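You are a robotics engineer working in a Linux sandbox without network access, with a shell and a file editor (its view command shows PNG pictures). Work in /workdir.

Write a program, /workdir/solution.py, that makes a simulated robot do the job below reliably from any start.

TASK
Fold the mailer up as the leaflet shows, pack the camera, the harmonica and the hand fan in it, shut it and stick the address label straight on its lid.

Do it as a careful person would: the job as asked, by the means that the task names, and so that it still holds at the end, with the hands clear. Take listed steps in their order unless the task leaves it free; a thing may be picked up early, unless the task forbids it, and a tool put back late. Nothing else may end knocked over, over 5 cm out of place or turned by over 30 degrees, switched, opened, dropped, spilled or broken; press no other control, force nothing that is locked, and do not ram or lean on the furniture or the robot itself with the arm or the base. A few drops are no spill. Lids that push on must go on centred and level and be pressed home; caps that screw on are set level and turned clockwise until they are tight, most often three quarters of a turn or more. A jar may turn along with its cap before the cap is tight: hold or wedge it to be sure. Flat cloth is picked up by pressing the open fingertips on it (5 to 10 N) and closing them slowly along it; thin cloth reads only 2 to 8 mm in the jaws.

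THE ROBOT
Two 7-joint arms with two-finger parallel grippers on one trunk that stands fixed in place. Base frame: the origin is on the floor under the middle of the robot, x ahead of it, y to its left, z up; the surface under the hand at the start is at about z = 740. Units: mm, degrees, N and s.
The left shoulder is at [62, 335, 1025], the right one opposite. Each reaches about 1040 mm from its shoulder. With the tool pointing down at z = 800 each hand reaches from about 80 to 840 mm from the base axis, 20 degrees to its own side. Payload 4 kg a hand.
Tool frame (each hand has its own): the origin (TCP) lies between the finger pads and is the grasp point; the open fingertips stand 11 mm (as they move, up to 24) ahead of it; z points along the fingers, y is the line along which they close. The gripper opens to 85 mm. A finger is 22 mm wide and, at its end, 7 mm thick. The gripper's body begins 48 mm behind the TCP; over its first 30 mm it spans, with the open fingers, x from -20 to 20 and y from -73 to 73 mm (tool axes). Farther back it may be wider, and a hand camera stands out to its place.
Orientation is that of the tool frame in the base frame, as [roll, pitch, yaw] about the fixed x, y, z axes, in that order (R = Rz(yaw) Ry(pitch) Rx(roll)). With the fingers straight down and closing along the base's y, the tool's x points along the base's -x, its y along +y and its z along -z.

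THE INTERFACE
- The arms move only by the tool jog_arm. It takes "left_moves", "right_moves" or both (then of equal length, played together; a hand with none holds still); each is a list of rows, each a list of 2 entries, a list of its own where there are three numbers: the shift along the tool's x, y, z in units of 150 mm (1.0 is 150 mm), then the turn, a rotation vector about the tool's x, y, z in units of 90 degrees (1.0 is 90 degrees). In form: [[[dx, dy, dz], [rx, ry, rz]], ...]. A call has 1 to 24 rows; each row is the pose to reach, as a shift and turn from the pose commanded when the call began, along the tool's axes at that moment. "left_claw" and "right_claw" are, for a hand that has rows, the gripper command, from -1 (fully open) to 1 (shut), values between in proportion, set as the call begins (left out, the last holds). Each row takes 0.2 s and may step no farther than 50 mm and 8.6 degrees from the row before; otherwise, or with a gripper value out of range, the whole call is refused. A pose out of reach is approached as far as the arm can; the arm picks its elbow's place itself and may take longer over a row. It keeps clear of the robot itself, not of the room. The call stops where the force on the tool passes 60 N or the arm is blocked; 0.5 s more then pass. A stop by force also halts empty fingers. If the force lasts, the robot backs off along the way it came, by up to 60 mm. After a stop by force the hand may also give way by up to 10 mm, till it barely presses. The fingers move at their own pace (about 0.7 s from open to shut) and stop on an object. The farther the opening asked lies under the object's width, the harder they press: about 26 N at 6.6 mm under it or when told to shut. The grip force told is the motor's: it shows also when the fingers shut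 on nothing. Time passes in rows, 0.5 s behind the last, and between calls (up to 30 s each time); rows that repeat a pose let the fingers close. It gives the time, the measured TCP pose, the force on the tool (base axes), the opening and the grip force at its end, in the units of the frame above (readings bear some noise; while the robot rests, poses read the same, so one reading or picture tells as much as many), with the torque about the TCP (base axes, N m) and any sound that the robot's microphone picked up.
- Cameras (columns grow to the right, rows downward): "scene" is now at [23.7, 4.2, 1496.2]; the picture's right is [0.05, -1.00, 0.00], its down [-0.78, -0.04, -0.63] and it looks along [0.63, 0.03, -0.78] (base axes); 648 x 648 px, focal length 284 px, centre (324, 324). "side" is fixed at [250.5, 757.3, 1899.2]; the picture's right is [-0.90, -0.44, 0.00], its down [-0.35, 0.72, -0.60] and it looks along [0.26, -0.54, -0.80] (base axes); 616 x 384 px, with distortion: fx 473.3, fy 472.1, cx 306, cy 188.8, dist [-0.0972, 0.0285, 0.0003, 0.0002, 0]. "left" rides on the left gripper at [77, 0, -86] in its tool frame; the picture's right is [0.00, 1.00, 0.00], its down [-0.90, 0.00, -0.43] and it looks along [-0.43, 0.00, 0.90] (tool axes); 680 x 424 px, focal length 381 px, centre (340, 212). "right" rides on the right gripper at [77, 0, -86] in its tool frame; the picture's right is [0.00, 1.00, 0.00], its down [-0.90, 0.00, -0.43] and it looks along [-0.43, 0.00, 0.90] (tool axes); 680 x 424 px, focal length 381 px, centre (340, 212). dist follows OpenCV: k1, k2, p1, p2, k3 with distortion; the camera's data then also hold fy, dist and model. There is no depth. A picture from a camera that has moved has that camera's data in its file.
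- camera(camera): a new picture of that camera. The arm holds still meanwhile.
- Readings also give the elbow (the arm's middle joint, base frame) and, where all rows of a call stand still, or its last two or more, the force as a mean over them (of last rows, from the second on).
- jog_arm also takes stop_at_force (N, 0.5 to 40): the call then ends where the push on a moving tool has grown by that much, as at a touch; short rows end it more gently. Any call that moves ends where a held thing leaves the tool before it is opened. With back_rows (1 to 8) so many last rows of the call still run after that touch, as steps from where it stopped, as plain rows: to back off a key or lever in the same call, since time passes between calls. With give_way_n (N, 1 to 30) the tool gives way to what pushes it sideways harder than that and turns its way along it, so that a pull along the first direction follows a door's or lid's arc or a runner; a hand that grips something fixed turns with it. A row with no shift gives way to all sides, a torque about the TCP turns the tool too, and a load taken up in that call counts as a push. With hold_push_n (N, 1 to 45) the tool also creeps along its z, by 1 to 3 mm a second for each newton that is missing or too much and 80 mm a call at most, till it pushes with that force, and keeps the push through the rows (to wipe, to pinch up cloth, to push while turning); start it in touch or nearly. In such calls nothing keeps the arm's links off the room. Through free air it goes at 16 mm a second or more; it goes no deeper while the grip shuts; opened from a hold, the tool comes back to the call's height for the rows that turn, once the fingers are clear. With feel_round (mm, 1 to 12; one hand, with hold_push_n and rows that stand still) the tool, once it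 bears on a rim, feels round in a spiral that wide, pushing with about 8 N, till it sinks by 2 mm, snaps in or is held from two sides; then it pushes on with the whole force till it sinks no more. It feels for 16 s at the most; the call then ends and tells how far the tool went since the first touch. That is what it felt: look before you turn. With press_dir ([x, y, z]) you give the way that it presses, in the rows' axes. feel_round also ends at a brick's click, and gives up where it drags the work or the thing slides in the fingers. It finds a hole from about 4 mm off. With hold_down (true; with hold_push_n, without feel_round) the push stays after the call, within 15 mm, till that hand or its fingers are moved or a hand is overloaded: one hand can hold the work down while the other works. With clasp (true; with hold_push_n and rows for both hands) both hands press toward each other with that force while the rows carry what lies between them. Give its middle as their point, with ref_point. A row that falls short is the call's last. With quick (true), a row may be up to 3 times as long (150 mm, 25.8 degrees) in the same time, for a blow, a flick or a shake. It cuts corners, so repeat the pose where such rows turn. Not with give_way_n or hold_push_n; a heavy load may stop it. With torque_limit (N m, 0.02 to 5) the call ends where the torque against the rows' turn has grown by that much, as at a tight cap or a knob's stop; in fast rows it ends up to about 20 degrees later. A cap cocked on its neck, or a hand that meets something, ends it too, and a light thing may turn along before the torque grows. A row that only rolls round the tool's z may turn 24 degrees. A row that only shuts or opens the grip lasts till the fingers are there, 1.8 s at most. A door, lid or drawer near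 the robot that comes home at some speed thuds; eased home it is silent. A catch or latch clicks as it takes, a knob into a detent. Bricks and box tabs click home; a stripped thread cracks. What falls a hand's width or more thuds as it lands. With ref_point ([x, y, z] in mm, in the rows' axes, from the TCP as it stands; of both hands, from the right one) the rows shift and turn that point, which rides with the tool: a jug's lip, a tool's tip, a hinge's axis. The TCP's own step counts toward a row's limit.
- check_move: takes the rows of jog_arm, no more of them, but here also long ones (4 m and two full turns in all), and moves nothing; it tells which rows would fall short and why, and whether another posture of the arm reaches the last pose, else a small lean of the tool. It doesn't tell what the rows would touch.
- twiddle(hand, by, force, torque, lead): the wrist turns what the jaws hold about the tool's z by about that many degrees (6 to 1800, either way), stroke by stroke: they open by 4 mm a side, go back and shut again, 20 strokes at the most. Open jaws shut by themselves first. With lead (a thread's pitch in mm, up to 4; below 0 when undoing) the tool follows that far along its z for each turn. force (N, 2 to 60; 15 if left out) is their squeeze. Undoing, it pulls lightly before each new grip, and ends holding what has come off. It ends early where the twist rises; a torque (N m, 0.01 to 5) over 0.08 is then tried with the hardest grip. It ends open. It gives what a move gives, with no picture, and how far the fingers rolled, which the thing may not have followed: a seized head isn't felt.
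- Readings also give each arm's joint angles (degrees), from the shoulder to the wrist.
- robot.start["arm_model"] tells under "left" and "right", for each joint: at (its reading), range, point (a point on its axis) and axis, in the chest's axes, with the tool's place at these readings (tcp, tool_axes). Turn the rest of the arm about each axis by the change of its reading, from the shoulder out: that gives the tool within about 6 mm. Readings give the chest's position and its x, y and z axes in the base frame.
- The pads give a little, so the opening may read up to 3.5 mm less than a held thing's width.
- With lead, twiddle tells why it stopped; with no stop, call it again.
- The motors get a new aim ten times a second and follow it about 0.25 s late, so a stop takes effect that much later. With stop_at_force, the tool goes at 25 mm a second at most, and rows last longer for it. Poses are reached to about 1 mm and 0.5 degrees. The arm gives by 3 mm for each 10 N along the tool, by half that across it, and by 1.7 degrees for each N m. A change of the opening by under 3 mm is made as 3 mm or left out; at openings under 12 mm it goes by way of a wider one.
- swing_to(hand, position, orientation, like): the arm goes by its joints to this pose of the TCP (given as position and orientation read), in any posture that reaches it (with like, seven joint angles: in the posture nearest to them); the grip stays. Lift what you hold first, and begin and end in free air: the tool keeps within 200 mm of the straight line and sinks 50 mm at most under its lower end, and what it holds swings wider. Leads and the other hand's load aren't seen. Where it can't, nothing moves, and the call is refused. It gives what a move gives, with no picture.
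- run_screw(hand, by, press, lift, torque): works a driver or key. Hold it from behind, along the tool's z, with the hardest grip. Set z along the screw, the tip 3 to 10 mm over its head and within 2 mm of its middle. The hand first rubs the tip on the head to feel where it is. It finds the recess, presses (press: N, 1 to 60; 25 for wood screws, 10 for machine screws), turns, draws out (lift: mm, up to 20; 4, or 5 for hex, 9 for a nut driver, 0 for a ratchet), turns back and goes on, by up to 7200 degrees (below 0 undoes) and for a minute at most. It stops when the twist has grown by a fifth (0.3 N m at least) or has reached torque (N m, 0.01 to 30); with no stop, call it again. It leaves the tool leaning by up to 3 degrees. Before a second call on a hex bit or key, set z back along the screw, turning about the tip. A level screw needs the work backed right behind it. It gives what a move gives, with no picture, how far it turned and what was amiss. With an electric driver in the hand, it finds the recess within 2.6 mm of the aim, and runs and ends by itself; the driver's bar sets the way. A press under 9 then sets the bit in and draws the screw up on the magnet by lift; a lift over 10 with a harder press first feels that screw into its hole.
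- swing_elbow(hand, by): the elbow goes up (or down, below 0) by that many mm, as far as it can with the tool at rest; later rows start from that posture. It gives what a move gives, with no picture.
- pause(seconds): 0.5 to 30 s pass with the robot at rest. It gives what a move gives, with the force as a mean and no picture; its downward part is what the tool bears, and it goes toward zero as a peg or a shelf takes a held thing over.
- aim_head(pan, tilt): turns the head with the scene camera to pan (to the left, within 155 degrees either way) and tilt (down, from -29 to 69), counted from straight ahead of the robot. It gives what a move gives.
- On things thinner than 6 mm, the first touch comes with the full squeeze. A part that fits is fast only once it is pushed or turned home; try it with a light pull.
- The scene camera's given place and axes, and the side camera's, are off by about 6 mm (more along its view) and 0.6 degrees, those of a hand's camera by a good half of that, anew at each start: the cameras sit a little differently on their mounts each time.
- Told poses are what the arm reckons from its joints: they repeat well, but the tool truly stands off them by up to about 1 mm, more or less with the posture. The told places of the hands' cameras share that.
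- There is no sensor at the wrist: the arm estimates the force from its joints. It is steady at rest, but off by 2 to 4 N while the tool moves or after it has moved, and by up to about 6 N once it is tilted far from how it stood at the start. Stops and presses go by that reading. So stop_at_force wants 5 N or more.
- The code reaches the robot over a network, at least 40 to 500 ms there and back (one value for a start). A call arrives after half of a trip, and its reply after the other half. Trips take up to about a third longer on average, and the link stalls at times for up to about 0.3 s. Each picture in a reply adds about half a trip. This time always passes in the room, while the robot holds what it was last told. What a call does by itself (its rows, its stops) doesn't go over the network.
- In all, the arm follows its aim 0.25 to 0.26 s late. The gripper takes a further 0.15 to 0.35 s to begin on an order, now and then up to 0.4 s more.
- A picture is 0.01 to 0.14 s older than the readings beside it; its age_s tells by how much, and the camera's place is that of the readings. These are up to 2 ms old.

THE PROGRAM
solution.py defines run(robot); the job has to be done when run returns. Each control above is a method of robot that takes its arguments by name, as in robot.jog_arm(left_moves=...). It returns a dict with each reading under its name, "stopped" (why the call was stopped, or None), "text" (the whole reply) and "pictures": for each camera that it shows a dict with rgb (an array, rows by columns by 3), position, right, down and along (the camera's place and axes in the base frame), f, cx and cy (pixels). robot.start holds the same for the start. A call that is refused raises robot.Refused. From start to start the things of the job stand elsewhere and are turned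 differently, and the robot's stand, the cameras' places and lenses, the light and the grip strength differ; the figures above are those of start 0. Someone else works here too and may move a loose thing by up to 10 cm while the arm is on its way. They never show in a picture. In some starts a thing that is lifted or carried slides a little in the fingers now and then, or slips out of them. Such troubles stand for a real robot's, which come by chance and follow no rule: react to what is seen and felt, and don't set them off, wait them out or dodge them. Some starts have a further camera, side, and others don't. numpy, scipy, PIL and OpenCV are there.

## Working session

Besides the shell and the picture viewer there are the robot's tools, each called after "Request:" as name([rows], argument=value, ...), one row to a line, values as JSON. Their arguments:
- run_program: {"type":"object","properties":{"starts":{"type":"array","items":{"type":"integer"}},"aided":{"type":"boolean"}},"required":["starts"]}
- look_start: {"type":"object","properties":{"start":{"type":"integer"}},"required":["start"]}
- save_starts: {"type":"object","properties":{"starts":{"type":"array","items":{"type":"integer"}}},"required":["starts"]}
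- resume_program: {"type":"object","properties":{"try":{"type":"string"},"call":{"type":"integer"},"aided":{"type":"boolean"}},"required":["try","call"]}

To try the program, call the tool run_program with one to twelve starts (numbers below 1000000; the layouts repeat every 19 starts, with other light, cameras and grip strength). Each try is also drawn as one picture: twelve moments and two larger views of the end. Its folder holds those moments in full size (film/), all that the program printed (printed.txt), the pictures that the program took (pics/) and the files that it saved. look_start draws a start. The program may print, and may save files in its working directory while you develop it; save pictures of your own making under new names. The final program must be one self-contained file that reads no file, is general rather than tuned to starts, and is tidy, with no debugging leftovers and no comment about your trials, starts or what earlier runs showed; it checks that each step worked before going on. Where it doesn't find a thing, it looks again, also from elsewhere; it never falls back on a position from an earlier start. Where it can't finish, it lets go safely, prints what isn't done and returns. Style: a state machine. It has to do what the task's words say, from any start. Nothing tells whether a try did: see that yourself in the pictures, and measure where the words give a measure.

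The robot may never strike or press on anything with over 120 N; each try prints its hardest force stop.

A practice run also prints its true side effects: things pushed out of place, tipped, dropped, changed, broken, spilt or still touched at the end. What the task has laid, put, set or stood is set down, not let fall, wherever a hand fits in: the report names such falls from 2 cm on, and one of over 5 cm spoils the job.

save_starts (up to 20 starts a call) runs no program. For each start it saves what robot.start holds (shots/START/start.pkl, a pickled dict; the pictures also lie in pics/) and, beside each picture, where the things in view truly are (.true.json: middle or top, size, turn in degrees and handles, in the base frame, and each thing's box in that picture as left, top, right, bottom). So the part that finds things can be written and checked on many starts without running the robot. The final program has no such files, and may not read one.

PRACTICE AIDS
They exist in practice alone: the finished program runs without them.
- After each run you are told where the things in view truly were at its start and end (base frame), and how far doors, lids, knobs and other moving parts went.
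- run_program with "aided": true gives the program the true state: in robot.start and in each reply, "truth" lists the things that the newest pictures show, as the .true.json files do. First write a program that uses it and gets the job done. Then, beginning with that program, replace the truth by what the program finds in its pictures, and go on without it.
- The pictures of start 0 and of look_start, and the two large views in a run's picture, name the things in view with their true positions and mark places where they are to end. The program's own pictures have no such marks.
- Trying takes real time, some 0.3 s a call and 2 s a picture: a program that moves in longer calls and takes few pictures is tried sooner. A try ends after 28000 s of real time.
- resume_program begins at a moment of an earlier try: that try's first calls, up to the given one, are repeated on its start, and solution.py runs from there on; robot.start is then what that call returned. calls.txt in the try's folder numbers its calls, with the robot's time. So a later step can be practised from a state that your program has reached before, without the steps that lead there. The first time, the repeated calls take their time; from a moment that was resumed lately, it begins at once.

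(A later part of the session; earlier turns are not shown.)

```bash
cd /workdir; sed -n 1,380p src/e_job.py
```

```text
# ---------------------------------------------------------------------------------------------------- the job

# Where each item goes in the box: u, v, the yaw of its length, and the items that it lies on.
PACKING = {"camera": (4, 24, 0, ()), "harmonica": (4, -33, 0, ()), "hand fan": (-8, 0, 90, ("camera", "harmonica"))}


def require(condition, complaint):
    if not condition:
        raise Trouble(complaint)


class Job:
    """What is known of the things, and the action of each state."""

    def __init__(self, robot):
        self.arms = Arms(robot)
        self.eyes = Eyes(self.arms)
        self.mailer = self.label = self.spot = self.bare = self.grasp = self.hold = None
        self.items = {}
        self.locked = {}
        self.holding = {}

    # ---- looking and holding

    def box(self, side=LEFT):
        return Frame.of(self.mailer, side)

    def park(self, *sides, height=150):
        """Takes hands to their places beside the mailer, from where their cameras see it."""
        arms = self.arms
        goals = {side: Frame(self.mailer["x"], self.mailer["y"], 0, side).pose((-25, 215, 300), 0, 40, 90) for side in sides}
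        away = {side: goal for side, goal in goals.items() if np.linalg.norm(goal[0] - arms.aim[side][0]) > 30}
        try:
            arms.travel(away, height, dict.fromkeys(away, 0))
            tangled = list(filter(arms.wound_up, away))
        except OutOfReach:
            tangled = list(away)
        for side in tangled:
            arms.unwind(side, aside(side))
            arms.travel({side: goals[side]}, 300)

    def look(self, expected=None, hands=None):
        """Brings the mailer's place up to date, and the angles of creases that were worked since the last look."""
        expected = expected or {}
        hands = [side for side in HAND if side not in self.holding] if hands is None else hands
        self.park(*hands)
        views = [self.eyes.view(camera) for camera in ("scene", *(HAND[side] for side in hands))]
        self.mailer, _ = self.eyes.follow(views, {**self.mailer, **expected}, list(expected))
        self.mailer.update(self.locked)

    def pinch(self, side, what):
        width = self.arms.grip(side, 0)
        self.holding[side] = what
        require(1.5 < width < 5.5, f"the {what} is not in the fingers")

    def let_go(self, side, opening=45, distance=70):
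        if self.holding.pop(side, None):
            self.arms.grip(side, opening)
            self.arms.back_off(side, distance)

    def hold_front(self, side, lean=15):
        """Pinches the front wall upright with that hand, which keeps the mailer from sliding."""
        if self.holding.get(side) == "front wall":
            return
        if self.holding.get(-side) == "front wall":
            self.let_go(-side)
            self.look()
        box, v, angle = self.box(side), 55 - (lean - 15) * 0.3, self.mailer["front"]
        self.arms.travel({side: pinch_front(box, v, angle, -10, lean)}, 110, {side: 40})
        self.arms.go(side, pinch_front(box, v, angle, 27, lean), step=15)
        self.pinch(side, "front wall")
        self.arms.go(side, pinch_front(box, v, 90, 27, lean), step=12, swing=5)
        self.mailer["front"] = 90.0

    def press(self, side, u, v, yaw, lean, toward, depth=8, drag=(0, 0, 0)):
        """Holds the flat mailer down with the fingertips, and takes the sideways strain out of the arm."""
        arms, box = self.arms, self.box(side)
        above, near, down = (box.pose((u, v, z), yaw, lean, toward) for z in (40, 12, -depth))
        arms.travel({side: above}, 100, {side: 0})
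        arms.go(side, near, down, step=6)
        strain = (arms.force(side) - box.way(drag)) * [1, 1, 0]
        arms.go(side, (down[0] + 0.5 * strain, down[1]), step=4)
        self.holding[side] = "base"

    def release(self, side):
        self.holding.pop(side)
        self.arms.lift(side, 25, step=12)
        self.arms.back_off(side, 50)

    def slide(self, side, spot):
        """Slides the mailer by the pinched front wall."""
        held = self.arms.aim[side]
        there = carried(held, self.mailer, spot)
        self.arms.go(side, raised(held, 3), raised(there, 3), there, step=12, swing=3)
        self.mailer.update(spot)

    # ---- getting ready

    def search(self, find, sides, last=None):
        """Looks over the table with the hands' cameras, first where a thing was last seen, till it is found."""
        for side in sides:
            places = [(x, side * y) for y in (330, 120, 520) for x in (540, 750, 400)]
            for x, y in ([(last["x"], last["y"])] if last else []) + places:
                self.arms.travel({side: watching(side, (x, y, 0), 20 * side, 440)}, 300, {side: 85})
                thing = find(self.table_view(side))
                if thing:
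                    return thing
            self.arms.travel({side: aside(side)}, 300)
        return None

    def table_view(self, side):
        """A view from that hand in which the mailer is not taken for an item."""
        view = self.eyes.view(HAND[side])
        if self.mailer:
            view.hide(self.eyes.silhouette(view, mailer_shape(self.mailer)))
        return view

    def survey(self):
        """Finds the mailer, calibrates the cameras on it, and finds the label and the items."""
        arms, eyes = self.arms, self.eyes
        for side in (RIGHT, LEFT):
            if arms.wound_up(side):
                arms.swing(side, aside(side))
            arms.travel({side: aside(side)}, 300)
        views = [eyes.view("scene")]
        mailer = eyes.find_blank(views[0]) or self.search(eyes.find_blank, HAND)
        require(mailer, "the mailer was not found")
        x, y, _ = Frame.of(mailer).place((60, 0, 0))
        for point, yaw, toward in (((60, 200, 320), 170, 130), ((-60, 200, 320), 10, 90)):
            goals = {side: Frame(min(x, 560), y, 0, side).pose(point, yaw, 35, toward) for side in HAND}
            arms.travel(goals, 300, dict.fromkeys(HAND, 0))
            views += [eyes.view(HAND[side]) for side in HAND]
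        self.mailer, found = eyes.calibrate(views, mailer)
        require(found > 0.4, "the views of the mailer do not agree")
        self.label = eyes.find_label(views[0]) or self.search(eyes.find_label, [LEFT])
        require(self.label, "the label was not found")
        self.search(self.spy_items, [RIGHT])
        parts = [item_shape(item)[0] for item in self.items.values()]
        self.bare = eyes.bare_table(views[0], parts + mailer_shape(self.mailer))

    def spy_items(self, view):
        """Notes the items that a view shows, and tells whether all are known."""
        found = {name: self.eyes.find_item(view, name) for name in ITEMS if name not in self.items}
        self.items.update({name: item for name, item in found.items() if item})
        return len(self.items) == len(ITEMS)

    def make_room(self):
        """Picks the spot to fold the mailer on, and sets aside the items that are in its way."""
        arms = self.arms
        self.spot = choose_spot(self.bare, self.mailer, self.label, self.items)
        for name in in_the_way(self.items, self.mailer, self.spot):
            self.pick(name)
            grasp = self.grasp
            x, y = free_place(self.bare, self.mailer, self.spot, self.items, name)
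            goal = grasp[0] + [x - self.items[name]["x"], y - self.items[name]["y"], 0], grasp[1]
            arms.go(RIGHT, raised(grasp, 35), raised(goal, 35), step=25, carrying=True)
            self.set_down(name, goal, 30)
            arms.lift(RIGHT, 100)
            self.items[name].update(x=x, y=y)

    # ---- folding the box

    def raise_front(self):
        """Scoops up the front wall, slides the mailer to its spot by it, and creases it."""
        arms, side = self.arms, RIGHT if self.mailer["yaw"] > 30 else LEFT
        if self.mailer["front"] > 55:
            self.hold_front(side, lean=0)
        else:
            self.gather_front(side)
        self.park(-side)
        self.slide(side, self.spot)
        self.look({"front": 90.0})
        require(apart(self.mailer, self.spot) < 25, "the mailer did not follow the hand")
        box, held = self.box(side), arms.aim[side]
        angles = [*range(97, 133, 7), *range(124, 67, -8)]
        arms.go(side, *(box.swung(held, (-64, 0, CARD / 2), (0, angle - 90, 0)) for angle in angles))
        self.mailer["front"] = 68.0

    def gather_front(self, side):
        """Gets a finger under the front wall and leads it up into the jaws, while the other hand holds the base."""
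        arms = self.arms
        for _ in range(3):
            box, toward = self.box(side), 90 - max(0, -side * self.mailer["yaw"])
            arms.travel({-side: box.mirrored(-side).pose((35, -20, 40), toward + 90, 42, toward),
                         side: under_front(box, 0, 73, 6.5, height=45)}, 120, {side: 38, -side: 0})
            seen = self.mailer["front"] < 10 and self.eyes.find_blank(self.eyes.view("scene"))
            if not seen or apart(seen, self.mailer) < 6:
                break
            self.mailer = seen
            self.look()
        self.press(-side, 35, -20, toward + 90, 42, toward, depth=9, drag=(4, 0, 0))
        angle = self.mailer["front"]
        if angle < 10:
            arms.go(side, *(under_front(box, 0, 73, 6.5, height=height) for height in (6, -4)), step=6)
            arms.go(side, under_front(box, 0, 60, 6.5, height=-4), *(under_front(box, a, 60, 6.5) for a in (0, 6)), step=3)
            scoop = ((14, 59, 7), (22, 58, 9), (30, 58, 11), (38, 58, 12), (46, 59, 12))
            arms.go(side, *(under_front(box, *key) for key in scoop), step=5)
            arms.go(side, under_front(box, 34, 70, 12), under_front(box, 26, 80, 12), step=15)
            angle = 17
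        arms.grip(side, 60)
        lead = [(angle - 2, 76, 12)] + [(a, np.interp(a, [25, 55], [61, 65]), np.interp(a, [30, 55], [12, 3]))
                                        for a in np.linspace(angle - 2, 55, 5)]
        arms.go(side, *(under_front(box, *key, 60, 15) for key in lead), pinch_front(box, 35, 90), step=6)
        self.pinch(side, "front wall")
        self.mailer["front"] = 90.0
        self.release(-side)
        arms.back_off(-side, 100)

    def raise_back(self):
        """Tips the mailer to get a finger under the lid, and bends the back wall up by the lid."""
        arms = self.arms
        angle = max(17, self.mailer["back"] - 8)
        if angle == 17:
            self.hold_front(LEFT, lean=0)
            box, held = self.box(), arms.aim[LEFT]
            tipped = [box.swung(held, (0, 247, 0), (-roll, 0, 0)) for roll in (5, 10, 14)]
            arms.go(LEFT, *tipped, step=15)
            arms.travel({RIGHT: backed(behind_lid(self.box(RIGHT), angle), 85)}, 120, {RIGHT: 0})
            arms.go(RIGHT, behind_lid(self.box(RIGHT), angle), step=20)
            arms.go(LEFT, *tipped[1::-1], held, step=12)
            self.let_go(LEFT, 40)
            self.press(LEFT, -10, 20, 0, 22, 140)
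            self.look({"back": 17.0}, hands=[])
            box = self.box(RIGHT)
            arms.go(RIGHT, *(behind_lid(box, a) for a in [*range(24, 105, 8), *range(98, 25, -8)]))
            self.release(LEFT)
            angle = 26
        else:
            self.let_go(LEFT)
            arms.travel({RIGHT: behind_lid(self.box(RIGHT), angle, 200)}, 120, {RIGHT: 0})
            arms.go(RIGHT, behind_lid(self.box(RIGHT), angle), step=20)
        self.press(LEFT, -5, 182, 25, 35, 90)
        self.look({"back": angle + 15}, hands=[])
        box = self.box(RIGHT)
        arms.go(RIGHT, *(behind_lid(box, a) for a in [*np.arange(angle + 6, 105, 8), *np.linspace(110, 142, 6)]))
        arms.wait(2.5)
        arms.go(RIGHT, *(behind_lid(box, a) for a in range(134, 49, -6)), behind_lid(box, 48, 200))
        self.release(LEFT)
        self.look({"back": 65.0, "front": 68.0})
        require(self.mailer["back"] > 55, "the back wall does not stay up")

    def set_front(self):
        """Bends the front wall far over, so that it springs back to upright."""
        arms = self.arms
        side = RIGHT if arm_span(RIGHT, behind_front(self.box(RIGHT), 50, 62)) > 252 else LEFT
        self.press(-side, 28, 0, 0, 40, 95)
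        self.look(hands=[])
        box = self.box(side)
        start = min(50, self.mailer["front"] - 15)
        arms.travel({side: box.pose((-90, 190, 130), 180, 10, 120)}, 130, {side: 0})
        arms.travel({side: behind_front(box, start, 62)}, 130)
        arms.go(side, *(behind_front(box, angle) for angle in [*np.arange(start + 12, 143, 8), *range(145, 175, 3)]))
        arms.wait(2)
        arms.go(side, *(behind_front(box, angle) for angle in range(166, 75, -6)), behind_front(box, 76, 110))
        self.release(-side)
        arms.travel({side: box.pose((-40, 260, 150), 120, 30, 90)}, 150)
        self.look({"front": 90.0, ("front_ear", LEFT): -40.0, ("front_ear", RIGHT): -40.0})
        require(self.mailer["front"] > 78, "the front wall does not stay up")

    def fold_ears(self, side):
        """Folds that side's two ears far over, so that they spring back to square."""
        arms = self.arms
        self.hold_front(-side)
        box, wall = self.box(side), self.mailer["back"]
        if self.mailer["back_ear", side] < 60:
            arms.travel({side: backed(behind_back_ear(box, wall, 0, 18), 45)}, 150, {side: 0})
            arms.go(side, behind_back_ear(box, wall, 0, 18), step=20)
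            arms.go(side, *(behind_back_ear(box, wall, angle) for angle in [*range(0, 151, 10), *range(138, 50, -12)]),
                    behind_back_ear(box, wall, 54, 25))
        if self.mailer["front_ear", side] < 60:
            arms.travel({side: behind_front_ear(box, -60)}, 100, {side: 0})
            arms.go(side, *(behind_front_ear(box, angle) for angle in range(-50, 171, 11)))
            arms.wait(2)
            arms.go(side, *(behind_front_ear(box, angle) for angle in range(160, 60, -10)))
            arms.lift(side, 70)
        self.look({("back_ear", side): 80.0, ("front_ear", side): 90.0})
        require(min(self.mailer["back_ear", side], self.mailer["front_ear", side]) > 60, "an ear does not stay in")

    def raise_side(self, side):
        """Tips the mailer to get a finger under that side's wall, and bends it up."""
        arms = self.arms
        self.hold_front(-side)
        box, held = self.box(side), arms.aim[-side]
        pivot = 247 if self.mailer["outer", -side] < 15 else 104
        roll = math.degrees(math.asin(118 / (pivot + 247)))
        end = (pivot + 247) * cos(roll) - pivot
        tipped = [box.swung(held, (0, -pivot, 0), (roll * share, 0, 0)) for share in (0.25, 0.5, 0.75, 1)]
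        arms.travel({side: box.pose((0, end + 50, 140), 90, 55, 90)}, 150, {side: 0})
        arms.go(-side, *tipped, step=15, swing=4)
        arms.go(side, box.pose((0, end + 22, 76), 90, 55, 90), box.pose((0, end - 22, 60), 90, 55, 90), step=20)
        arms.move({-side: [*tipped[2::-1], held], side: [behind_side(box, 35)]}, step=8, swing=3)
        arms.go(side, *(behind_side(box, angle) for angle in range(40, 91, 5)))
        arms.wait(1)
        arms.go(side, *(behind_side(box, angle) for angle in range(82, 33, -8)))
        arms.back_off(side, 60)
        self.look({("outer", side): 44.0})
        require(self.mailer["outer", side] > 36, "a side wall does not stay up")

    def hold_lid(self, side):
        """Pinches the lid and pulls the back wall upright by it, pressing the mailer on the table."""
        arms = self.arms
        self.hold_front(-side)
        box, wall = self.box(side), self.mailer["back"]
        resting = {"back": wall, "lid": self.mailer["lid"]}

        def held(angle, sink=0):
            return raised(pinch_lid(box, back=angle, lid=min(0, 82 - angle)), -sink)

        arms.travel({side: pinch_lid(box, -25, **resting)}, 200, {side: 60})
        arms.go(side, pinch_lid(box, **resting), step=15)
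        self.pinch(side, "lid")
        arms.go(side, *(held(angle) for angle in np.linspace(wall, 95, 7)))
        for sink in range(4, 13, 2):
            arms.go(side, held(95, sink))
            if arms.force(side)[2] > 18:
                break
        arms.go(side, held(101, sink), step=3)
        self.mailer.update(back=90.0, lid=-8.0)
        self.let_go(-side)

    def lock_side(self, side):
        """Rolls that side's inner wall in till its tabs click home; the first while the back wall is held upright."""
        arms = self.arms
        if self.mailer["inner", -side] < 70:
            if side in self.holding or self.holding.get(-side) != "lid":
                self.hold_lid(-side)
        else:
            self.hold_front(-side, lean=38)
            if self.holding.get(side) == "lid":
                arms.go(side, *(pinch_lid(self.box(side), back=90, lid=lid) for lid in (-20, -27, -34, -41, -34, -26, -20)))
                self.let_go(side, 60)
        self.look({"lid": -12.0, "back": 90.0})
        self.roll_in(side)
        self.look({("outer", side): 90.0, ("top", side): 90.0, ("inner", side): 90.0})
        require(min(self.mailer[panel, side] for panel in ("outer", "top", "inner")) > 70, "an inner wall is not locked")
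        self.locked.update({(panel, side): 90.0 for panel in ("outer", "top", "inner", "front_ear", "back_ear")})
        self.mailer.update(self.locked)

    def roll_in(self, side):
        arms, box = self.arms, self.box(side)

        def behind(bend):
            spot = outside("inner", -20, 179.2 + np.interp(bend, [0, 90], [49, 46]), outer=91, top=bend / 2, inner=bend / 2)
            lean, toward = np.interp(bend, [20, 60], [17, 8]), np.interp(bend, [20, 60], [115, 180])
            return box.pose(spot[0], 0, lean, toward, (0, -35.3, tip_reach(56)))

        def astride(opening, rock, depth):
            toward = 180 + math.degrees(math.atan2(rock, 8))
            return box.pose((-20, 105, 70), 0, math.hypot(8, rock), toward, (0, opening / 2, tip_reach(opening) - depth))

        start = behind_side(box, min(33, self.mailer["outer", side] - 9))
        arms.travel({side: backed(start, 50)}, 150, {side: 0})
        arms.go(side, start, step=25)
        arms.go(side, *(behind_side(box, angle) for angle in range(40, 91, 5)),
                *(behind_side(box, 90, yaw) for yaw in range(82, -1, -8)))
        arms.grip(side, 56)
        arms.go(side, *(behind(bend) for bend in range(30, 91, 10)), step=8)
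        for bend, outer in ((14, 112), (28, 107), (40, 105.5), (52, 105.5)):
            radius = np.interp(bend, [0, 90], [42, 33])
            v, z = 96.3 - radius * cos(bend) - 1.5 * sin(bend), 72.1 - radius * sin(bend) + 1.5 * cos(bend)
            opening = outer - v
            arms.go(side, box.pose((-20, v, z), 0, 8, 180, (0, -opening / 2, tip_reach(opening))), grip=opening, step=4)
            require(arms.force(side)[2] < 22, "an inner wall jams")
        arms.go(side, astride(39, 5, 40), grip=39, step=4, swing=3)
        arms.go(side, astride(28, 5, 38), grip=28, step=1)
        clicks = arms.clicks
        for opening in (18, 14, 14):
            arms.go(side, astride(opening, 5, 35), grip=opening, step=1)
            arms.go(side, astride(opening, 24, 26), step=1.5, swing=2)
            arms.go(side, astride(opening, opening - 11, 40), step=1, swing=1.3)
            if arms.clicks >= clicks + 2:
                break
        arms.grip(side, 40)
        arms.back_off(side, 70)

    def seat_walls(self):
        """Squares the box to the robot and presses the tops of both side walls home."""
        arms = self.arms
        self.hold_front(LEFT)
        self.slide(LEFT, closing_spot(self.spot, self.label))
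```

```bash
cd /workdir; sed -n 381,720p src/e_job.py
```

```text
        self.let_go(LEFT)
        self.look()
        for side in HAND:
            above, near, down = (self.box(side).pose((0, 99, z), 0, 0, 90) for z in (120, 76, 61))
            arms.travel({side: above}, 120, {side: 0})
            arms.go(side, near, step=20)
            arms.go(side, down, step=4)
            arms.go(side, above)
            self.park(side)
        self.locked.update(front=90.0, back=90.0)
        self.look({"lid": -15.0})

    # ---- packing

    def pick(self, name):
        """Grips an item with the right hand, following it if it is moved."""
        arms, eyes = self.arms, self.eyes
        item = self.items.get(name)
        for _ in range(6):
            item = item or self.search(lambda view: eyes.find_item(view, name), [RIGHT], self.items.get(name))
            require(item, f"the {name} was not found")
            arms.travel({RIGHT: watching(RIGHT, (item["x"], item["y"], 0), gripping_yaw(item), 260)}, 110, {RIGHT: 85})
            self.items[name], item = item, eyes.find_item(self.table_view(RIGHT), name, item)
            if item and apart(item, self.items[name], 180) < 15:
                self.items[name], self.grasp = item, gripping(item)
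                arms.go(RIGHT, raised(self.grasp, 65), raised(self.grasp, 40), grip=min(85, item["width"] + 38))
                if eyes.likeness(self.table_view(RIGHT), item) > 0.45:
                    break
        else:
            raise Trouble(f"the {name} does not stay where it was seen")
        require(not arms.go(RIGHT, self.grasp, step=10, stop_at_force=14), f"the fingers came down on the {name}")
        width = arms.grip(RIGHT, 0)
        item.update(min(ITEMS[name], key=lambda size: abs(size["width"] - width)), taper=item["taper"])
        if not self.has(name):
            arms.grip(RIGHT, 85)
            raise Trouble(f"the {name} is not in the fingers")
        self.holding[RIGHT] = name

    def has(self, name):
        """Whether the fingers stand as far apart as that item is wide, or the label thick."""
        if name == "label":
            return 0.15 < self.arms.opening(LEFT) < 1.5
        return abs(self.arms.opening(RIGHT) - self.items[name]["width"]) < 6

    def set_down(self, name, pose, margin):
        """Lowers an item till it bears, at about that pose, and opens the fingers by a margin."""
        arms = self.arms
        arms.go(RIGHT, raised(pose, 14), step=20, carrying=True)
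        arms.go(RIGHT, raised(pose, -6), step=4, carrying=True, stop_at_force=7)
        require(self.has(name), f"the {name} slipped from the fingers")
        require(arms.pose(RIGHT)[0][2] < pose[0][2] + 8, f"the {name} does not go all the way down")
        arms.grip(RIGHT, arms.opening(RIGHT) + margin)
        self.holding.pop(RIGHT, None)

    def pack(self, name):
        """Carries an item in over the right wall, in front of the lid's wing, and sets it down in its place."""
        self.pick(name)
        arms, box, reach = self.arms, self.box(RIGHT), tip_reach(self.items[name]["width"])
        (position, axes), (u, v, yaw, below) = self.grasp, PACKING[name]
        rest = CARD + max((self.items[other]["height"] for other in below), default=0)
        lean, clearance = math.degrees(math.atan2(axes[2, 0], -axes[2, 2])), position[2] + reach * axes[2, 2] - TABLE

        def at(u, v, z):
            return box.pose((u, -v, z + clearance), yaw, lean, yaw, (0, 0, reach))

        gate, above = at(u - 45, -250, 105), [at(u - 20, v, 105), at(u, v, 80)]
        arms.lift(RIGHT, 50, carrying=True)
        arms.travel({RIGHT: gate}, 80, carrying=True)
        arms.go(RIGHT, *above, carrying=True)
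        self.set_down(name, at(u, v, rest), 9)
        arms.go(RIGHT, *above[::-1], gate)
        self.look()

    # ---- shutting

    def hold_flap(self, side):
        """Pinches the tuck flap, stands the lid upright by it and presses the box on the table."""
        if self.holding.get(side) == "tuck flap":
            return
        arms = self.arms
        if -side in self.holding:
            self.let_go(-side, 60)
            self.park(-side, height=300)
            self.look({"lid": -8.0})
        box, lid, flap = self.box(side), self.mailer["lid"], self.mailer["flap"]
        arms.travel({side: pinch_flap(box, lid, flap, depth=-15)}, 300, {side: 70})
        arms.go(side, pinch_flap(box, lid, flap), step=15)
        self.pinch(side, "tuck flap")
        arms.go(side, *(pinch_flap(box, lid * share, flap * share) for share in np.linspace(1, 0, 4)))
        for _ in range(4):
            arms.lift(side, -2)
            if arms.force(side)[2] > 8:
                break
        self.mailer.update(lid=0.0, flap=0.0)

    def fold_wing(self, side):
        """Folds that side's wing far over, so that it springs back to square."""
        arms = self.arms
        self.hold_flap(-side)
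        box = self.box(side)

        def push(angle, gap=0):
            return box.touch(outside("wing", 208, 137, back=90, wing=angle), 25, 60, np.interp(angle, [40, 165], [85, 125]), gap)

        arms.travel({side: backed(push(0, 16), 45)}, 150, {side: 0})
        arms.go(side, push(0, 16), step=20)
        arms.go(side, *(push(angle) for angle in range(0, 171, 10)))
        arms.wait(2)
        arms.go(side, *(push(angle) for angle in range(160, 60, -10)))
        arms.back_off(side, 80)
        self.look({("wing", side): 95.0})
        require(self.mailer["wing", side] > 84, "a wing does not stay in")

    def fold_flap(self):
        side = next(iter(self.holding), RIGHT)
        self.hold_flap(side)
        box = self.box(side)
        self.arms.go(side, *(pinch_flap(box, -flap / 4, flap) for flap in [*range(0, 101, 10), *range(90, 45, -10)]))
        self.let_go(side, 40, distance=50)
        self.arms.go(side, *(pinch_flap(box, -flap / 4, flap, depth=-35) for flap in range(50, -1, -10)))
        self.park(side, height=300)
        self.look({"flap": 45.0, "lid": -10.0})
        require(self.mailer["flap"] > 25, "the tuck flap does not stay folded")

    def shut_lid(self):
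        """The open left hand spans flap and lid and leads them in, against a right finger behind the back wall."""
        arms, box, opening = self.arms, self.box(), 68
        near_tip = (0, opening / 2, tip_reach(opening))
        lid, flap = self.mailer["lid"], self.mailer["flap"]

        def stop(gap):
            return self.box(RIGHT).touch(outside("back", 112, 0, back=90), 90, 60, 62, gap)

        def span(lid, flap, radius=47, gap=0):
            spot, normal = outside("flap", 257.3 + radius, 0, back=90, lid=lid, flap=flap)
            spot = spot + gap * normal
            on_lid, lid_normal = outside("lid", 200, 0, back=90, lid=lid)
            clear = (lean for lean in range(40) if (spot + opening * np.array([cos(lean), 0, sin(lean)]) - on_lid) @ lid_normal > 0)
            return box.pose(spot, 90, next(clear, 0) if lid > 35 else 0, 180, near_tip)

        def on_top(z, u=-75):
            return box.pose((u, 0, z), 90, 0, 180, near_tip)

        arms.travel({RIGHT: backed(stop(25), 170)}, 120, {RIGHT: 0})
        arms.go(RIGHT, stop(25))
        arms.travel({LEFT: span(lid, flap, 40, 25)}, 290, {LEFT: opening})
        arms.go(LEFT, span(lid, flap, 40), step=10)
        arms.go(LEFT, *(span(*key) for key in np.linspace((lid, flap, 40), (25, 62, 45), 9)))
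        arms.go(RIGHT, stop(6), stop(-1), step=6)
        arms.go(LEFT, *(span(*key) for key in np.linspace((25, 62), (45, 95), 9)))
        arms.go(LEFT, *(span(*key) for key in np.linspace((45, 95), (52, 115), 6)))
        arms.go(LEFT, span(56, 114), span(60, 112), span(64, 110))
        arms.go(LEFT, span(68, 107, 39), span(72, 104, 31), span(76, 101, 23))
        arms.go(LEFT, on_top(88, -70), on_top(80), on_top(70), step=3)
        arms.move({LEFT: [on_top(90)], RIGHT: [stop(25)]}, step=4)
        arms.move({LEFT: [on_top(180)], RIGHT: [backed(stop(25), 150)]})
        self.look({"lid": 90.0, "flap": 90.0})
        require(self.mailer["lid"] > 79 and self.mailer["flap"] > 70, "the lid does not stay shut")
        self.mailer.update(lid=90.0, flap=90.0)

    # ---- labelling

    def peel_label(self):
        """Pinches a corner of the label's free edge, folds it up and peels the label off its feeder from there."""
        arms, eyes = self.arms, self.eyes
        if LEFT in self.holding:
            return
        for _ in range(4):
            arms.travel({LEFT: watching(LEFT, (self.label["x"], self.label["y"], FEEDER_TOP), 20, 250)}, 200, {LEFT: 85})
            seen = eyes.find_label(eyes.view("left")) or self.search(eyes.find_label, [LEFT], self.label)
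            require(seen, "the label was not found")
            moved, self.label = apart(seen, self.label), seen
            if moved < 15:
                break
        feeder = Frame.of(self.label)
        require(np.linalg.norm(feeder.origin - self.box().origin) > 160, "the label is not on its feeder")
        slant, steepest = peeling_angles(feeder)
        for depth in (19, 14, 9):
            along = LABEL[0] / 2 - depth + 11 * sin(slant)
            astride = pinch_tab(feeder, (-along - 1, 24, FEEDER_TOP + 1), 12, slant)
            arms.travel({LEFT: backed(astride, 55)}, 170 if depth == 19 else 0, {LEFT: 22})
            if not arms.go(LEFT, astride, step=12, stop_at_force=7):
                break
        else:
            raise Trouble("the fingers met the feeder")
        arms.grip(LEFT, 0)
        require(self.has("label"), "the label is not in the fingers")
        self.holding[LEFT], self.grasp, self.hold = "label", astride, {"along": along, "across": 24.0, "slant": slant}

        def at(middle, tab):
            point = (15 - 30 * cos(middle) - (along - 15) * cos(tab), 24, FEEDER_TOP + 30 * sin(middle) + (along - 15) * sin(tab))
            return pinch_tab(feeder, point, min(tab, steepest), slant)

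        arms.go(LEFT, *(at(0, tab) for tab in range(20, 91, 10)), carrying=True)
        arms.go(LEFT, *(at(middle, 90) for middle in (5, 10, 20, 35, 50, 65)), step=3, carrying=True)
        arms.go(LEFT, raised(at(65, 90), 65), step=3, carrying=True)

    def on_label(self, height):
        """The edge of a right fingertip over the far part of the label, leaning away from the left hand."""
        return self.box(RIGHT).pose((33, 12, LID_TOP + height), -10, 30, 80)

    def see_label(self, cameras, flat):
        """Where the label lies on the lid, going by so much of its length from its far edge."""
        views = [self.eyes.view(camera) for camera in cameras]
        label = {"flat": flat, **{name: self.mailer[name] for name in ("x", "y", "yaw")}}
        label, found = self.eyes.fit(views, "label on card", label_shape, label, {"x": 15, "y": 15, "yaw": 8})
        print('   label',self.box().local([label['x'],label['y'],0])[:2].round(1),round(label['yaw']-self.mailer['yaw'],1),found)
        require(found > 0.3, "the label is not seen on the lid")
        return label

    def lay_label(self):
        """Lays the label's far half on the lid, turns it till it lies straight there, and holds it down."""
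        arms, box, hold = self.arms, self.box(), self.hold

        def leaning(slack, angle, slope):
            """The label leans on its far edge at an angle and sags by some slack, with the pinched part at a slope."""
            chord = hold["along"] + LABEL[0] / 2 - slack
            point = (LABEL[0] / 2 - chord * cos(angle), hold["across"], LID_TOP + chord * sin(angle))
            return pinch_tab(box, point, slope, hold["slant"])

        self.park(RIGHT)
        arms.go(LEFT, pinch_tab(box, (10, 24, 200), 90, hold["slant"]), step=25, carrying=True)
        arms.go(LEFT, raised(leaning(0, 63, 56), 25), step=15, carrying=True)
        keys = ((-2, 63, 56), (-1, 52, 60), (3, 44, 72), (9, 38, 82), (17, 30, 90))
        arms.go(LEFT, *(leaning(*key) for key in keys), step=3)
        for _ in range(4):
            label = self.see_label(["right"], 24)
            if abs(label["yaw"] - self.mailer["yaw"]) < 1 and apart(label, self.mailer) < 7:
                break
            arms.go(LEFT, carried(arms.aim[LEFT], label, self.mailer), step=3, swing=2)
        arms.travel({RIGHT: self.on_label(35)}, 150, {RIGHT: 0})
        arms.go(RIGHT, self.on_label(14), self.on_label(-6), step=4)
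        require(arms.force(RIGHT)[2] > 6, "the label is not held down")

    def press_label(self):
        """Lets the label go and presses it down all over."""
        arms = self.arms
        if self.holding.pop(LEFT, None):
            arms.grip(LEFT, 12)
            arms.back_off(LEFT, 60, step=6)
            self.park(LEFT, height=200)
            arms.lift(RIGHT, 35, step=10)
        self.look({"lid": 90.0})
        label = Frame.of(self.see_label(CAMERAS, LABEL[0]))
        arms.travel({RIGHT: label.pose((34, 0, LID_TOP + 30))}, 120, {RIGHT: 0})
        for u in (34, 12, -12, -34):
            depth = 6 + (34 - u) / 30
            heights = (12, 2, -depth, -depth, -depth, 12)
            for row in ((0, 21, 42), (-21, -42)):
                arms.go(RIGHT, *(label.pose((u, v, LID_TOP + height)) for v in row for height in heights))
        arms.lift(RIGHT, 60)
        self.look({"lid": 90.0})
        require(self.mailer["lid"] > 79, "the lid does not stay shut")
        require(abs(self.see_label(CAMERAS, LABEL[0])["yaw"] - self.mailer["yaw"]) < 6, "the label is not straight")

    # ---- trouble

    def put_back(self, side, name):
        """Takes an item or the label back to where it was picked up."""
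        self.arms.travel({side: raised(self.grasp, 35)}, 115 if name in ITEMS else 200, carrying=True)
        if name in ITEMS:
            self.set_down(name, self.grasp, 30)
        else:
            self.arms.go(side, raised(self.grasp, 5), step=10)

    def recover(self, for_good):
        """Lets go, draws the hands clear and looks at the mailer anew. The label is kept for another try."""
        arms = self.arms
        arms.aim = {side: arms.pose(side) for side in HAND}
        for side in HAND:
            held = self.holding.pop(side, "base")
            if held in (*ITEMS, "label") and self.has(held):
                if held == "label" and not for_good:
                    self.holding[side] = held
                    arms.lift(side, 50, step=10)
                    continue
                self.put_back(side, held)
            if held != "base":
                arms.grip(side, min(85, arms.opening(side) + 30))
            arms.back_off(side, 70, step=20)
        for side in HAND:
            if side not in self.holding:
                arms.unwind(side, aside(side))
        if self.mailer:
            self.look({name: self.mailer[name] for name in FOLDS if name not in self.locked})


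# Each state's action, what it is applied to, and the state that follows once its check is passed.
STATES = {
    "find the things": (Job.survey, (), "make room"),
    "make room": (Job.make_room, (), "raise the front wall"),
    "raise the front wall": (Job.raise_front, (), "raise the back wall"),
    "raise the back wall": (Job.raise_back, (), "set the front wall upright"),
    "set the front wall upright": (Job.set_front, (), "fold the right ears in"),
    "fold the right ears in": (Job.fold_ears, (RIGHT,), "fold the left ears in"),
    "fold the left ears in": (Job.fold_ears, (LEFT,), "raise the left wall"),
    "raise the left wall": (Job.raise_side, (LEFT,), "raise the right wall"),
    "raise the right wall": (Job.raise_side, (RIGHT,), "lock the left wall"),
    "lock the left wall": (Job.lock_side, (LEFT,), "lock the right wall"),
    "lock the right wall": (Job.lock_side, (RIGHT,), "press the walls home"),
    "press the walls home": (Job.seat_walls, (), "pack the camera"),
    "pack the camera": (Job.pack, ("camera",), "pack the harmonica"),
    "pack the harmonica": (Job.pack, ("harmonica",), "pack the hand fan"),
    "pack the hand fan": (Job.pack, ("hand fan",), "fold the right wing"),
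    "fold the right wing": (Job.fold_wing, (RIGHT,), "fold the left wing"),
    "fold the left wing": (Job.fold_wing, (LEFT,), "fold the tuck flap"),
    "fold the tuck flap": (Job.fold_flap, (), "shut the lid"),
    "shut the lid": (Job.shut_lid, (), "peel the label"),
    "peel the label": (Job.peel_label, (), "lay the label on"),
    "lay the label on": (Job.lay_label, (), "press the label down"),
    "press the label down": (Job.press_label, (), None),
}
# The state to go back to after trouble, where that is not the same one.
FALLBACKS = {"lay the label on": "peel the label"}
TRIES = 4


def run(robot):
    job, state, failures = Job(robot), next(iter(STATES)), Counter()
    while state:
        action, arguments, following = STATES[state]
        try:
            action(job, *arguments)
            state = following
        except Trouble as trouble:
            failures[state] += 1
            for_good = failures[state] == TRIES
            for _ in range(2):
                with suppress(Trouble):
                    job.recover(for_good)
                    break
            if for_good:
                undone = list(STATES)[list(STATES).index(state):]
                print(f"Stopped because {trouble}. Not done: {', '.join(undone)}.")
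                return
            state = FALLBACKS.get(state, state)
```

```bash
cd /workdir; cat dev/b.py dev/ed.py dev/st.sh dev/lg.py dev/t_lock.py dev/x.py; ls dev runs | head -150 | tr '\n' ' '
```

```text
"""python3 dev/b.py [run state-prefix [nth]] [stop=state]  : dev build"""
import sys,glob,pickle,base64,zlib,os
a=[x for x in sys.argv[1:] if '=' not in x]; o=dict(x.split('=') for x in sys.argv[1:] if '=' in x)
src='\n'.join(open(f).read().rstrip('\n')+'\n\n' for f in sorted(glob.glob('/workdir/src/*.py'))).rstrip('\n')+'\n'
if a==['final']: open('/workdir/solution.py','w').write(src); sys.exit()
extra=''
if a:
    d=sorted(glob.glob(f'/workdir/runs/{a[0]}*'))[0]
    C=[c for c in (pickle.load(open(f,'rb')) for f in sorted(glob.glob(d+'/ck_*.pkl'))) if c['state'].startswith(a[1])]
    c=C[int(a[2]) if len(a)>2 else 0]; print('resume',os.path.basename(d),'call',c['calls'],c['state'])
    extra+='RESUME=%r\n'%base64.b64encode(zlib.compress(pickle.dumps(c)))
extra+='TRIES=%s\n'%o.get('tries',4)
if o.get('tries')=='1': extra+='Job.recover=lambda s,f:None\n'
if 'stop' in o: extra+='STOP=%r\n'%o['stop']
if 'x' in o: extra+=open('/workdir/dev/'+o['x']+'.py').read()+'\n'
open('/workdir/solution.py','w').write(src+open('/workdir/dev/hooks.py').read()+'\n'+extra+open('/workdir/dev/hooks2.py').read())
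def sub(f,a,b,n=1):
    s=open(f).read(); assert s.count(a)>=1,(f,a); assert n==0 or s.count(a)==n,(f,a,s.count(a)); open(f,'w').write(s.replace(a,b))
def between(f,a,b,new):
    s=open(f).read(); i=s.index(a); j=s.index(b,i); open(f,'w').write(s[:i]+new+s[j:])
A,B,C,D,J=['/workdir/src/%s.py'%n for n in ('a_base','b_arms','c_eyes','d_poses','e_job')]
#!/bin/bash
# st.sh RUN "state prefix" count names [offset]
d=$(ls -d /workdir/runs/$1 /workdir/runs/$1* 2>/dev/null | sort | head -1); n=$(grep -a "^$2" $d/out.txt | head -1 | sed 's/.*#\([0-9]*\).*/\1/'); n=$((n+${5:-0}))
python3 /workdir/dev/lg.py $1 $((n+1)) $((n+$3)) "$4" | sed 's/address label/lab/; s/; the commanded.*//; s/ jog / /'
"""python3 dev/lg.py run from to : log in the mailer's frame"""
import sys,json,glob,pickle
MOCK=1
for f in ('a_base','b_arms'): exec(open(f'/workdir/src/{f}.py').read())
exec(open('/workdir/dev/hooks.py').read())
d=sorted(glob.glob(f'/workdir/runs/{sys.argv[1]}*'))[0]; a,b=int(sys.argv[2]),int(sys.argv[3]); want=sys.argv[4].split(',') if len(sys.argv)>4 else None
m=None; prev={}; R_={}
for l in open(d+'/log.jsonl'):
    e=json.loads(l)
    if e['control']=='look': m={(k if isinstance(k,str) else tuple(k)):v for k,v in e['after']}; continue
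    if m is None and e['n']>=a:
        m=[c['job']['mailer'] for c in (pickle.load(open(f,'rb')) for f in sorted(glob.glob(d+'/ck_*.pkl'))) if c['calls']<e['n']][-1]
    o=[]; R_.update(e); e={**R_,'truth':e.get('truth',[])}
    if 'left_position' not in e or 'right_position' not in e: continue
    for s,h in HAND.items():
        p=np.array(e[h+'_position']); R=Rotation.from_euler('xyz',e[h+'_orientation'],degrees=True).as_matrix(); w=e[h+'_grip_width']; f=np.array(e[h+'_contact_force'])
        if m and (h not in prev or np.abs(prev[h]-np.r_[p,w,f]).max()>1.5):
            B=Frame.of(m); o.append('%s(%.0f %.0f %.0f) w%.1f f(%.0f %.0f %.0f)'%(h[0].upper(),*B.local(p+R[:,2]*tip_reach(min(w,85))),w,*(f@B.axes)))
        prev[h]=np.r_[p,w,f]
    if not a<=e['n']<=b or e['control']=='camera': continue
    T={t['name']:t for t in e.get('truth',[])}
    if 'mailer' in T and m: o.append('M(%.0f %.0f %.0f %.0f)'%(*Frame.of(m).local(T['mailer']['centre']),wrap(T['mailer']['yaw']+90-m['yaw'])))
    o+=['%s=%.0f'%(short(KEY[n]),t['now']) for n,t in T.items() if n in KEY and (not want or short(KEY[n]) in want)]
    o+=['%s(%.0f %.0f %.0f %.0f)'%(n,*Frame.of(m).local(t['centre']),wrap(t['yaw']-m['yaw'])) for n,t in T.items() if want and n in want and n not in KEY]
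    print(e['n'],e['control'][:3],*o,*e['heard'],e['stopped'] or '',*e['short'])
    if e['n']>=b: break
"""angles while the inner wall is rolled in"""
import sys,json,glob,re,numpy as np
MOCK=1
for f in ('a_base','b_arms'): exec(open(f'/workdir/src/{f}.py').read())
exec(open('/workdir/dev/hooks.py').read())
for r in sys.argv[1:]:
  for d in sorted(glob.glob(f'/workdir/runs/{r}*')):
    S=[(int(m[2]),m[1]) for m in (re.match(r'(\S.*) #(\d+) t',l) for l in open(d+'/out.txt')) if m]+[(9999,'')]
    L=[json.loads(l) for l in open(d+'/log.jsonl')]; done=set()
    for (a,n),(b,_) in zip(S,S[1:]):
        if not n.startswith('lock') or n in done: continue
        done.add(n); s=1 if 'left' in n else -1; h=HAND[s]; T={}; rows=[]; k=None; clicks=0
        for e in L:
            if e['control']=='look' or e['n']>b: continue
            T.update({KEY[t['name']]:t['now'] for t in e.get('truth',[]) if t['name'] in KEY})
            if e['n']>a:
                clicks+=' '.join(e['heard']).count('click')
                if k is None and 54<e.get(h+'_grip_width',0)<58 and T.get(('outer',s),0)>80: k=0; first=dict(T)
                if k is not None and e['control']=='jog_arm':
                    rows.append('%.0f/%.0f'%(T[('top',s)],T[('inner',s)]))
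        if rows: print(d.split('/')[-1][:11].ljust(11),h[0],'f%.1f b%.1f fE%.1f bE%.1f'%(first['front'],first['back'],first[('front_ear',s)],first[('back_ear',s)]),' '.join(rows[1:9]),'|',rows[-1],len(rows),'clicks',clicks)
_lay=Job.lay_label
def _skew(self):
    self.hold['slant']+=8; self.hold['across']+=8; self.hold['along']-=5
    _lay(self)
STATES['lay the label on']=(_skew,(),'press the label down')
dev: b.py b.sh clear.py dbg.py dry.py dry_all.py e1.py e2.py e3.py e4.py e5.py e6.py e7.py ed.py edge0.py ends.py geo.py hooks.py hooks2.py jt.py jt2.py kin.py last.sh lay.py layouts.py lg.py lib0.py mock.py mont.py motion.py moved.py off.py r.py r_full.py r_pack.py s1.py s2.py s3.py side.py st.sh t_blank.py t_cal.py t_cam.py t_grid.py t_in.py t_item.py t_items.py t_lab.py t_lock.py t_look.py t_plan.py t_slip.py t_yaw.py x.py  runs: 002_start0 003_start0 004_start0 005_start0 006_start0 007_start0 008_start0 009_start0 010_start18 011_start13 012_start13 013_start18 013_start7 014_start18 015_start18 016_start18 016_start4 017_start18 018_start18 019_start18 020_start18 021_start18 022_start18 023_start18 024_start18 025_start18 026_start18 027_start18 028_start18 029_start18 030_start18 031_start18 032_start18 033_start18 034_start18 035_start18 036_start18 037_start18 038_start18 039_start18 040_start18 041_start18 042_start18 043_start18 044_start18 045_start18 046_start18 047_start18 048_start18 049_start18 050_start18 051_start18 052_start18 053_start18 054_start18 055_start18 056_start18 057_start18 058_start18 059_start18 060_start13 060_start4 060_start9 061_start18 062_start18 063_start18 064_start18 065_start18 066_start18 067_start18 068_start18 069_start18 070_start18 071_start10 071_start16 071_start2 071_start7 072_start16 073_start7 074_start16 075_start0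 075_start11 075_start13 075_start3 075_start4 075_start8 076_start8 077_start8 078_start8 079_start8 080_start8 081_start8 082_start8 
```

```bash
cd /workdir; python3 dev/t_lock.py 083 085 086; cat dev/hooks.py dev/hooks2.py
```

```text
083_start1  l f90.7 b87.7 fE96.5 bE90.0 76/12 91/11 98/17 98/29 98/42 98/52 99/62 79/90 | 80/99 15 clicks 2
083_start1  r f90.0 b87.5 fE94.1 bE80.1 74/12 89/11 98/14 98/25 98/37 98/49 99/60 99/60 | 83/97 17 clicks 2
083_start13 l f90.7 b88.3 fE94.4 bE90.0 78/12 92/11 98/17 98/27 98/39 98/52 98/60 98/60 | 81/98 16 clicks 2
083_start13 r f90.0 b87.3 fE95.5 bE76.8 73/14 89/13 98/15 98/26 98/40 98/40 98/50 99/61 | 81/98 17 clicks 2
083_start3  l f90.6 b92.1 fE94.6 bE89.5 68/20 74/30 74/44 75/53 78/65 78/64 87/62 96/64 | 75/104 24 clicks 0
083_start3  r f88.4 b83.6 fE94.9 bE75.0 77/13 87/16 91/25 94/33 96/41 96/41 98/52 98/62 | 84/96 20 clicks 2
083_start4  l f90.7 b88.5 fE93.2 bE90.0 77/12 90/11 98/15 98/26 98/39 98/50 99/60 99/61 | 81/98 16 clicks 2
083_start4  r f90.2 b87.1 fE94.5 bE78.8 75/12 90/11 98/15 99/26 99/35 99/37 99/50 99/60 | 80/99 17 clicks 2
083_start5  l f90.6 b89.2 fE94.6 bE90.0 75/12 89/11 98/15 98/27 98/39 98/51 99/60 99/60 | 80/99 16 clicks 2
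083_start5  r f89.0 b87.3 fE95.3 bE79.1 78/12 93/11 99/16 100/28 99/39 99/50 99/61 99/61 | 81/98 16 clicks 2
083_start6  l f90.6 b88.6 fE95.3 bE90.0 76/12 91/11 98/14 99/25 99/37 99/50 99/60 99/60 | 81/99 16 clicks 2
083_start6  r f90.2 b86.2 fE94.1 bE76.7 75/12 90/11 98/15 98/26 98/38 98/49 99/60 84/81 | 80/99 15 clicks 2
085_start12 l f90.2 b89.3 fE94.3 bE90.0 78/12 93/10 98/17 98/29 98/42 98/53 98/63 81/87 | 81/98 19 clicks 2
085_start12 r f88.6 b87.2 fE95.9 bE76.5 78/12 94/11 98/18 99/30 99/41 99/52 99/61 80/87 | 81/98 15 clicks 2
085_start14 l f90.6 b88.6 fE94.6 bE90.0 76/12 91/11 98/16 98/27 98/40 98/51 99/58 99/58 | 80/99 16 clicks 2
085_start14 r f90.0 b87.9 fE94.1 bE80.5 76/12 90/11 98/14 98/25 98/26 98/38 98/50 99/59 | 81/99 16 clicks 2
085_start15 l f90.4 b88.3 fE94.2 bE90.0 75/12 90/11 98/15 98/26 98/40 98/50 99/59 99/60 | 81/99 16 clicks 2
085_start15 r f90.1 b86.9 fE94.3 bE77.9 75/12 91/11 99/15 99/27 99/40 98/51 98/61 98/62 | 80/99 16 clicks 2
085_start2  l f90.2 b91.1 fE95.1 bE89.5 73/16 74/31 74/45 84/46 92/50 98/53 98/60 98/61 | 80/99 16 clicks 2
085_start2  r f88.5 b88.3 fE95.1 bE83.2 79/12 94/11 99/16 99/29 99/40 99/51 98/62 80/87 | 80/99 15 clicks 2
085_start9  l f90.7 b88.0 fE94.0 bE90.0 77/12 91/11 98/16 98/28 97/41 98/41 98/51 98/62 | 80/99 17 clicks 2
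085_start9  r f90.2 b86.9 fE94.3 bE78.1 76/12 90/11 98/15 98/26 98/39 98/51 99/59 99/60 | 81/98 16 clicks 2
086_start0  l f90.5 b87.8 fE94.7 bE90.0 76/12 91/11 98/16 98/28 98/41 98/52 99/60 99/60 | 81/98 16 clicks 2
086_start0  r f90.0 b86.3 fE96.0 bE77.1 76/12 91/11 99/15 99/26 99/39 99/51 99/59 99/61 | 80/99 16 clicks 2
086_start10 l f90.3 b91.0 fE94.8 bE90.0 72/14 74/28 74/43 83/44 96/44 98/50 98/61 98/61 | 82/98 16 clicks 2
086_start10 r f87.2 b88.3 fE95.5 bE83.2 82/12 97/10 98/21 98/30 99/33 99/44 98/53 98/63 | 81/98 16 clicks 2
086_start11 l f90.7 b88.5 fE94.6 bE90.0 74/13 89/11 98/15 98/27 98/39 98/50 99/58 99/59 | 80/99 16 clicks 2
086_start11 r f89.7 b87.4 fE94.3 bE79.4 76/12 91/11 98/16 98/27 98/40 98/52 98/61 81/86 | 80/99 15 clicks 2
086_start16 l f90.6 b88.5 fE93.9 bE90.0 76/12 91/11 98/17 98/28 98/41 98/53 98/62 98/62 | 81/98 17 clicks 2
086_start16 r f90.1 b86.6 fE94.1 bE77.2 76/12 90/11 99/13 99/26 99/38 99/48 99/59 84/82 | 81/98 15 clicks 2
086_start17 l f90.7 b91.1 fE96.1 bE90.0 68/20 70/35 71/46 73/55 75/68 78/73 73/87 71/100 | 42/68 30 clicks 0
086_start18 l f90.6 b89.0 fE94.2 bE90.0 75/12 91/11 98/17 98/27 98/41 98/53 98/60 98/61 | 81/99 16 clicks 2
086_start18 r f90.2 b88.2 fE96.7 bE83.0 76/12 90/11 98/14 99/25 99/36 99/37 99/51 99/58 | 80/99 16 clicks 2
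086_start7  l f90.7 b87.3 fE93.5 bE90.0 75/12 90/11 98/16 98/27 98/40 98/52 99/59 99/61 | 81/98 16 clicks 2
086_start7  r f90.0 b85.5 fE94.9 bE75.6 76/12 90/11 98/15 98/28 98/39 98/40 98/52 98/63 | 80/99 16 clicks 2
086_start8  l f90.6 b87.6 fE95.0 bE90.0 75/12 90/11 98/15 98/27 98/41 98/51 99/59 99/59 | 81/99 16 clicks 2
086_start8  r f89.9 b87.2 fE93.5 bE79.2 75/12 90/11 98/16 99/26 98/39 98/50 99/59 85/81 | 81/98 15 clicks 2

# ---- development hooks
import json,pickle
MOCK='MOCK' in globals()
LOG=None if MOCK else open('log.jsonl','w')
SH={'mailer ':'','left ':'L','right ':'R','front ':'f','back ':'b','inner wall':'in','outer wall':'out','wall top':'top','lid wing':'wing','tuck flap':'tuck'}
KEY={'mailer front wall':'front','mailer back wall':'back','mailer lid':'lid','mailer tuck flap':'flap'}
for _s,_n in HAND.items():
    for _k,_v in {'front ear':'front_ear','back ear':'back_ear','lid wing':'wing','outer wall':'outer','wall top':'top','inner wall':'inner'}.items(): KEY[f'mailer {_n} {_k}']=(_v,_s)
TRUE={}; CALLS=[0]
_call=Arms.call
def _logged(self,control,**k):
    r=_call(self,control,**k); CALLS[0]+=1
    if control!='camera': TRUE.clear()
    TRUE.update({t['name']:t for t in r.get('truth',[])})
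    if LOG:
        LOG.write(json.dumps({'n':CALLS[0],'control':control,'camera':k.get('camera'),**{a:b for a,b in r.items() if a not in('pictures','arm_model','text')},'heard':re.findall(r"heard:.*",r['text']),'short':re.findall(r".*short by.*",r['text']),
            'pos':r['pictures'][k['camera']]['position'] if control=='camera' else None},default=lambda o:o.tolist())+'\n'); LOG.flush()
    return r
Arms.call=_logged
def short(k): return k if isinstance(k,str) else 'RL'[k[1]>0]+k[0].replace('_ear','E').replace('front','f').replace('back','b')
def compare(m):
    o=[]
    if 'mailer' in TRUE:
        t=TRUE['mailer']; o.append('err %.0f %.0f %.0f'%(m['x']-t['centre'][0],m['y']-t['centre'][1],wrap(m['yaw']-t['yaw']-90)))
    for k in FOLDS:
        t=[TRUE[n]['now'] for n in KEY if KEY[n]==k and n in TRUE]
        if t and abs(t[0]-m[k])>3: o.append('%s=%.0f(%.0f)'%(short(k),m[k],t[0]))
        elif abs(m[k])>4 and abs(m[k]-90)>4: o.append('%s=%.0f'%(short(k),m[k]))
    return '[%.0f %.0f %.1f] '%(m['x'],m['y'],m['yaw'])+' '.join(o)


# ---- development hooks on the job
import base64,zlib,traceback,time
RESUME=globals().get('RESUME'); STOP=globals().get('STOP')
_look=Job.look
def _seen(self,expected=None,hands=None):
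    before=dict(self.mailer); _look(self,expected,hands)
    if LOG: LOG.write(json.dumps({'n':CALLS[0],'control':'look','before':[[k,v] for k,v in before.items()],'expected':[[k,v] for k,v in (expected or {}).items()],'after':[[k,v] for k,v in self.mailer.items()]})+'\n')
    print('  #%d'%CALLS[0],compare(self.mailer))
Job.look=_seen
def _snapshot(job):
    return dict(job={k:v for k,v in vars(job).items() if k not in('arms','eyes')},mounts=job.eyes.mounts,aim=job.arms.aim,calls=CALLS[0])
def _wrapped(state,action):
    def f(job,*a):
        print('%s #%d t%.0f'%(state,CALLS[0],job.arms.reading['t']))
        pickle.dump({**_snapshot(job),'state':state},open('ck_%04d.pkl'%CALLS[0],'wb'))
        if state==STOP: raise SystemExit
        try: return action(job,*a)
        except Trouble as t: print('  TROUBLE #%d'%CALLS[0],t); FAILS.append('%s: %s'%(state,str(t)[:70])); raise
    return f
FAILS=[]
for _k,_v in list(STATES.items()): STATES[_k]=(_wrapped(_k,_v[0]),*_v[1:])
_init=Job.__init__
def _resumed(self,robot):
    _init(self,robot)
    if RESUME:
        d=pickle.loads(zlib.decompress(base64.b64decode(RESUME)))
        vars(self).update(d['job']); self.eyes.mounts=d['mounts']; self.arms.aim=d['aim']; CALLS[0]=d['calls']
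        for k in list(STATES):
            if k==d['state']: break
            STATES[k]=STATES.pop(k)
Job.__init__=_resumed
_run=run
def run(robot):
    import builtins,io
    out=open('out.txt','w'); p=builtins.print; last=[]
    def quiet(*a,**k): p(*a,**k,file=out); out.flush(); last.append(' '.join(map(str,a)))
    globals()['print']=quiet
    try: _run(robot)
    except SystemExit: pass
    except Exception: quiet(traceback.format_exc()[-700:])
    p('\n'.join(l[:130] if l.startswith('Stopped') else l for l in last[-2:])[-800:]); p('FAILS',FAILS)
```

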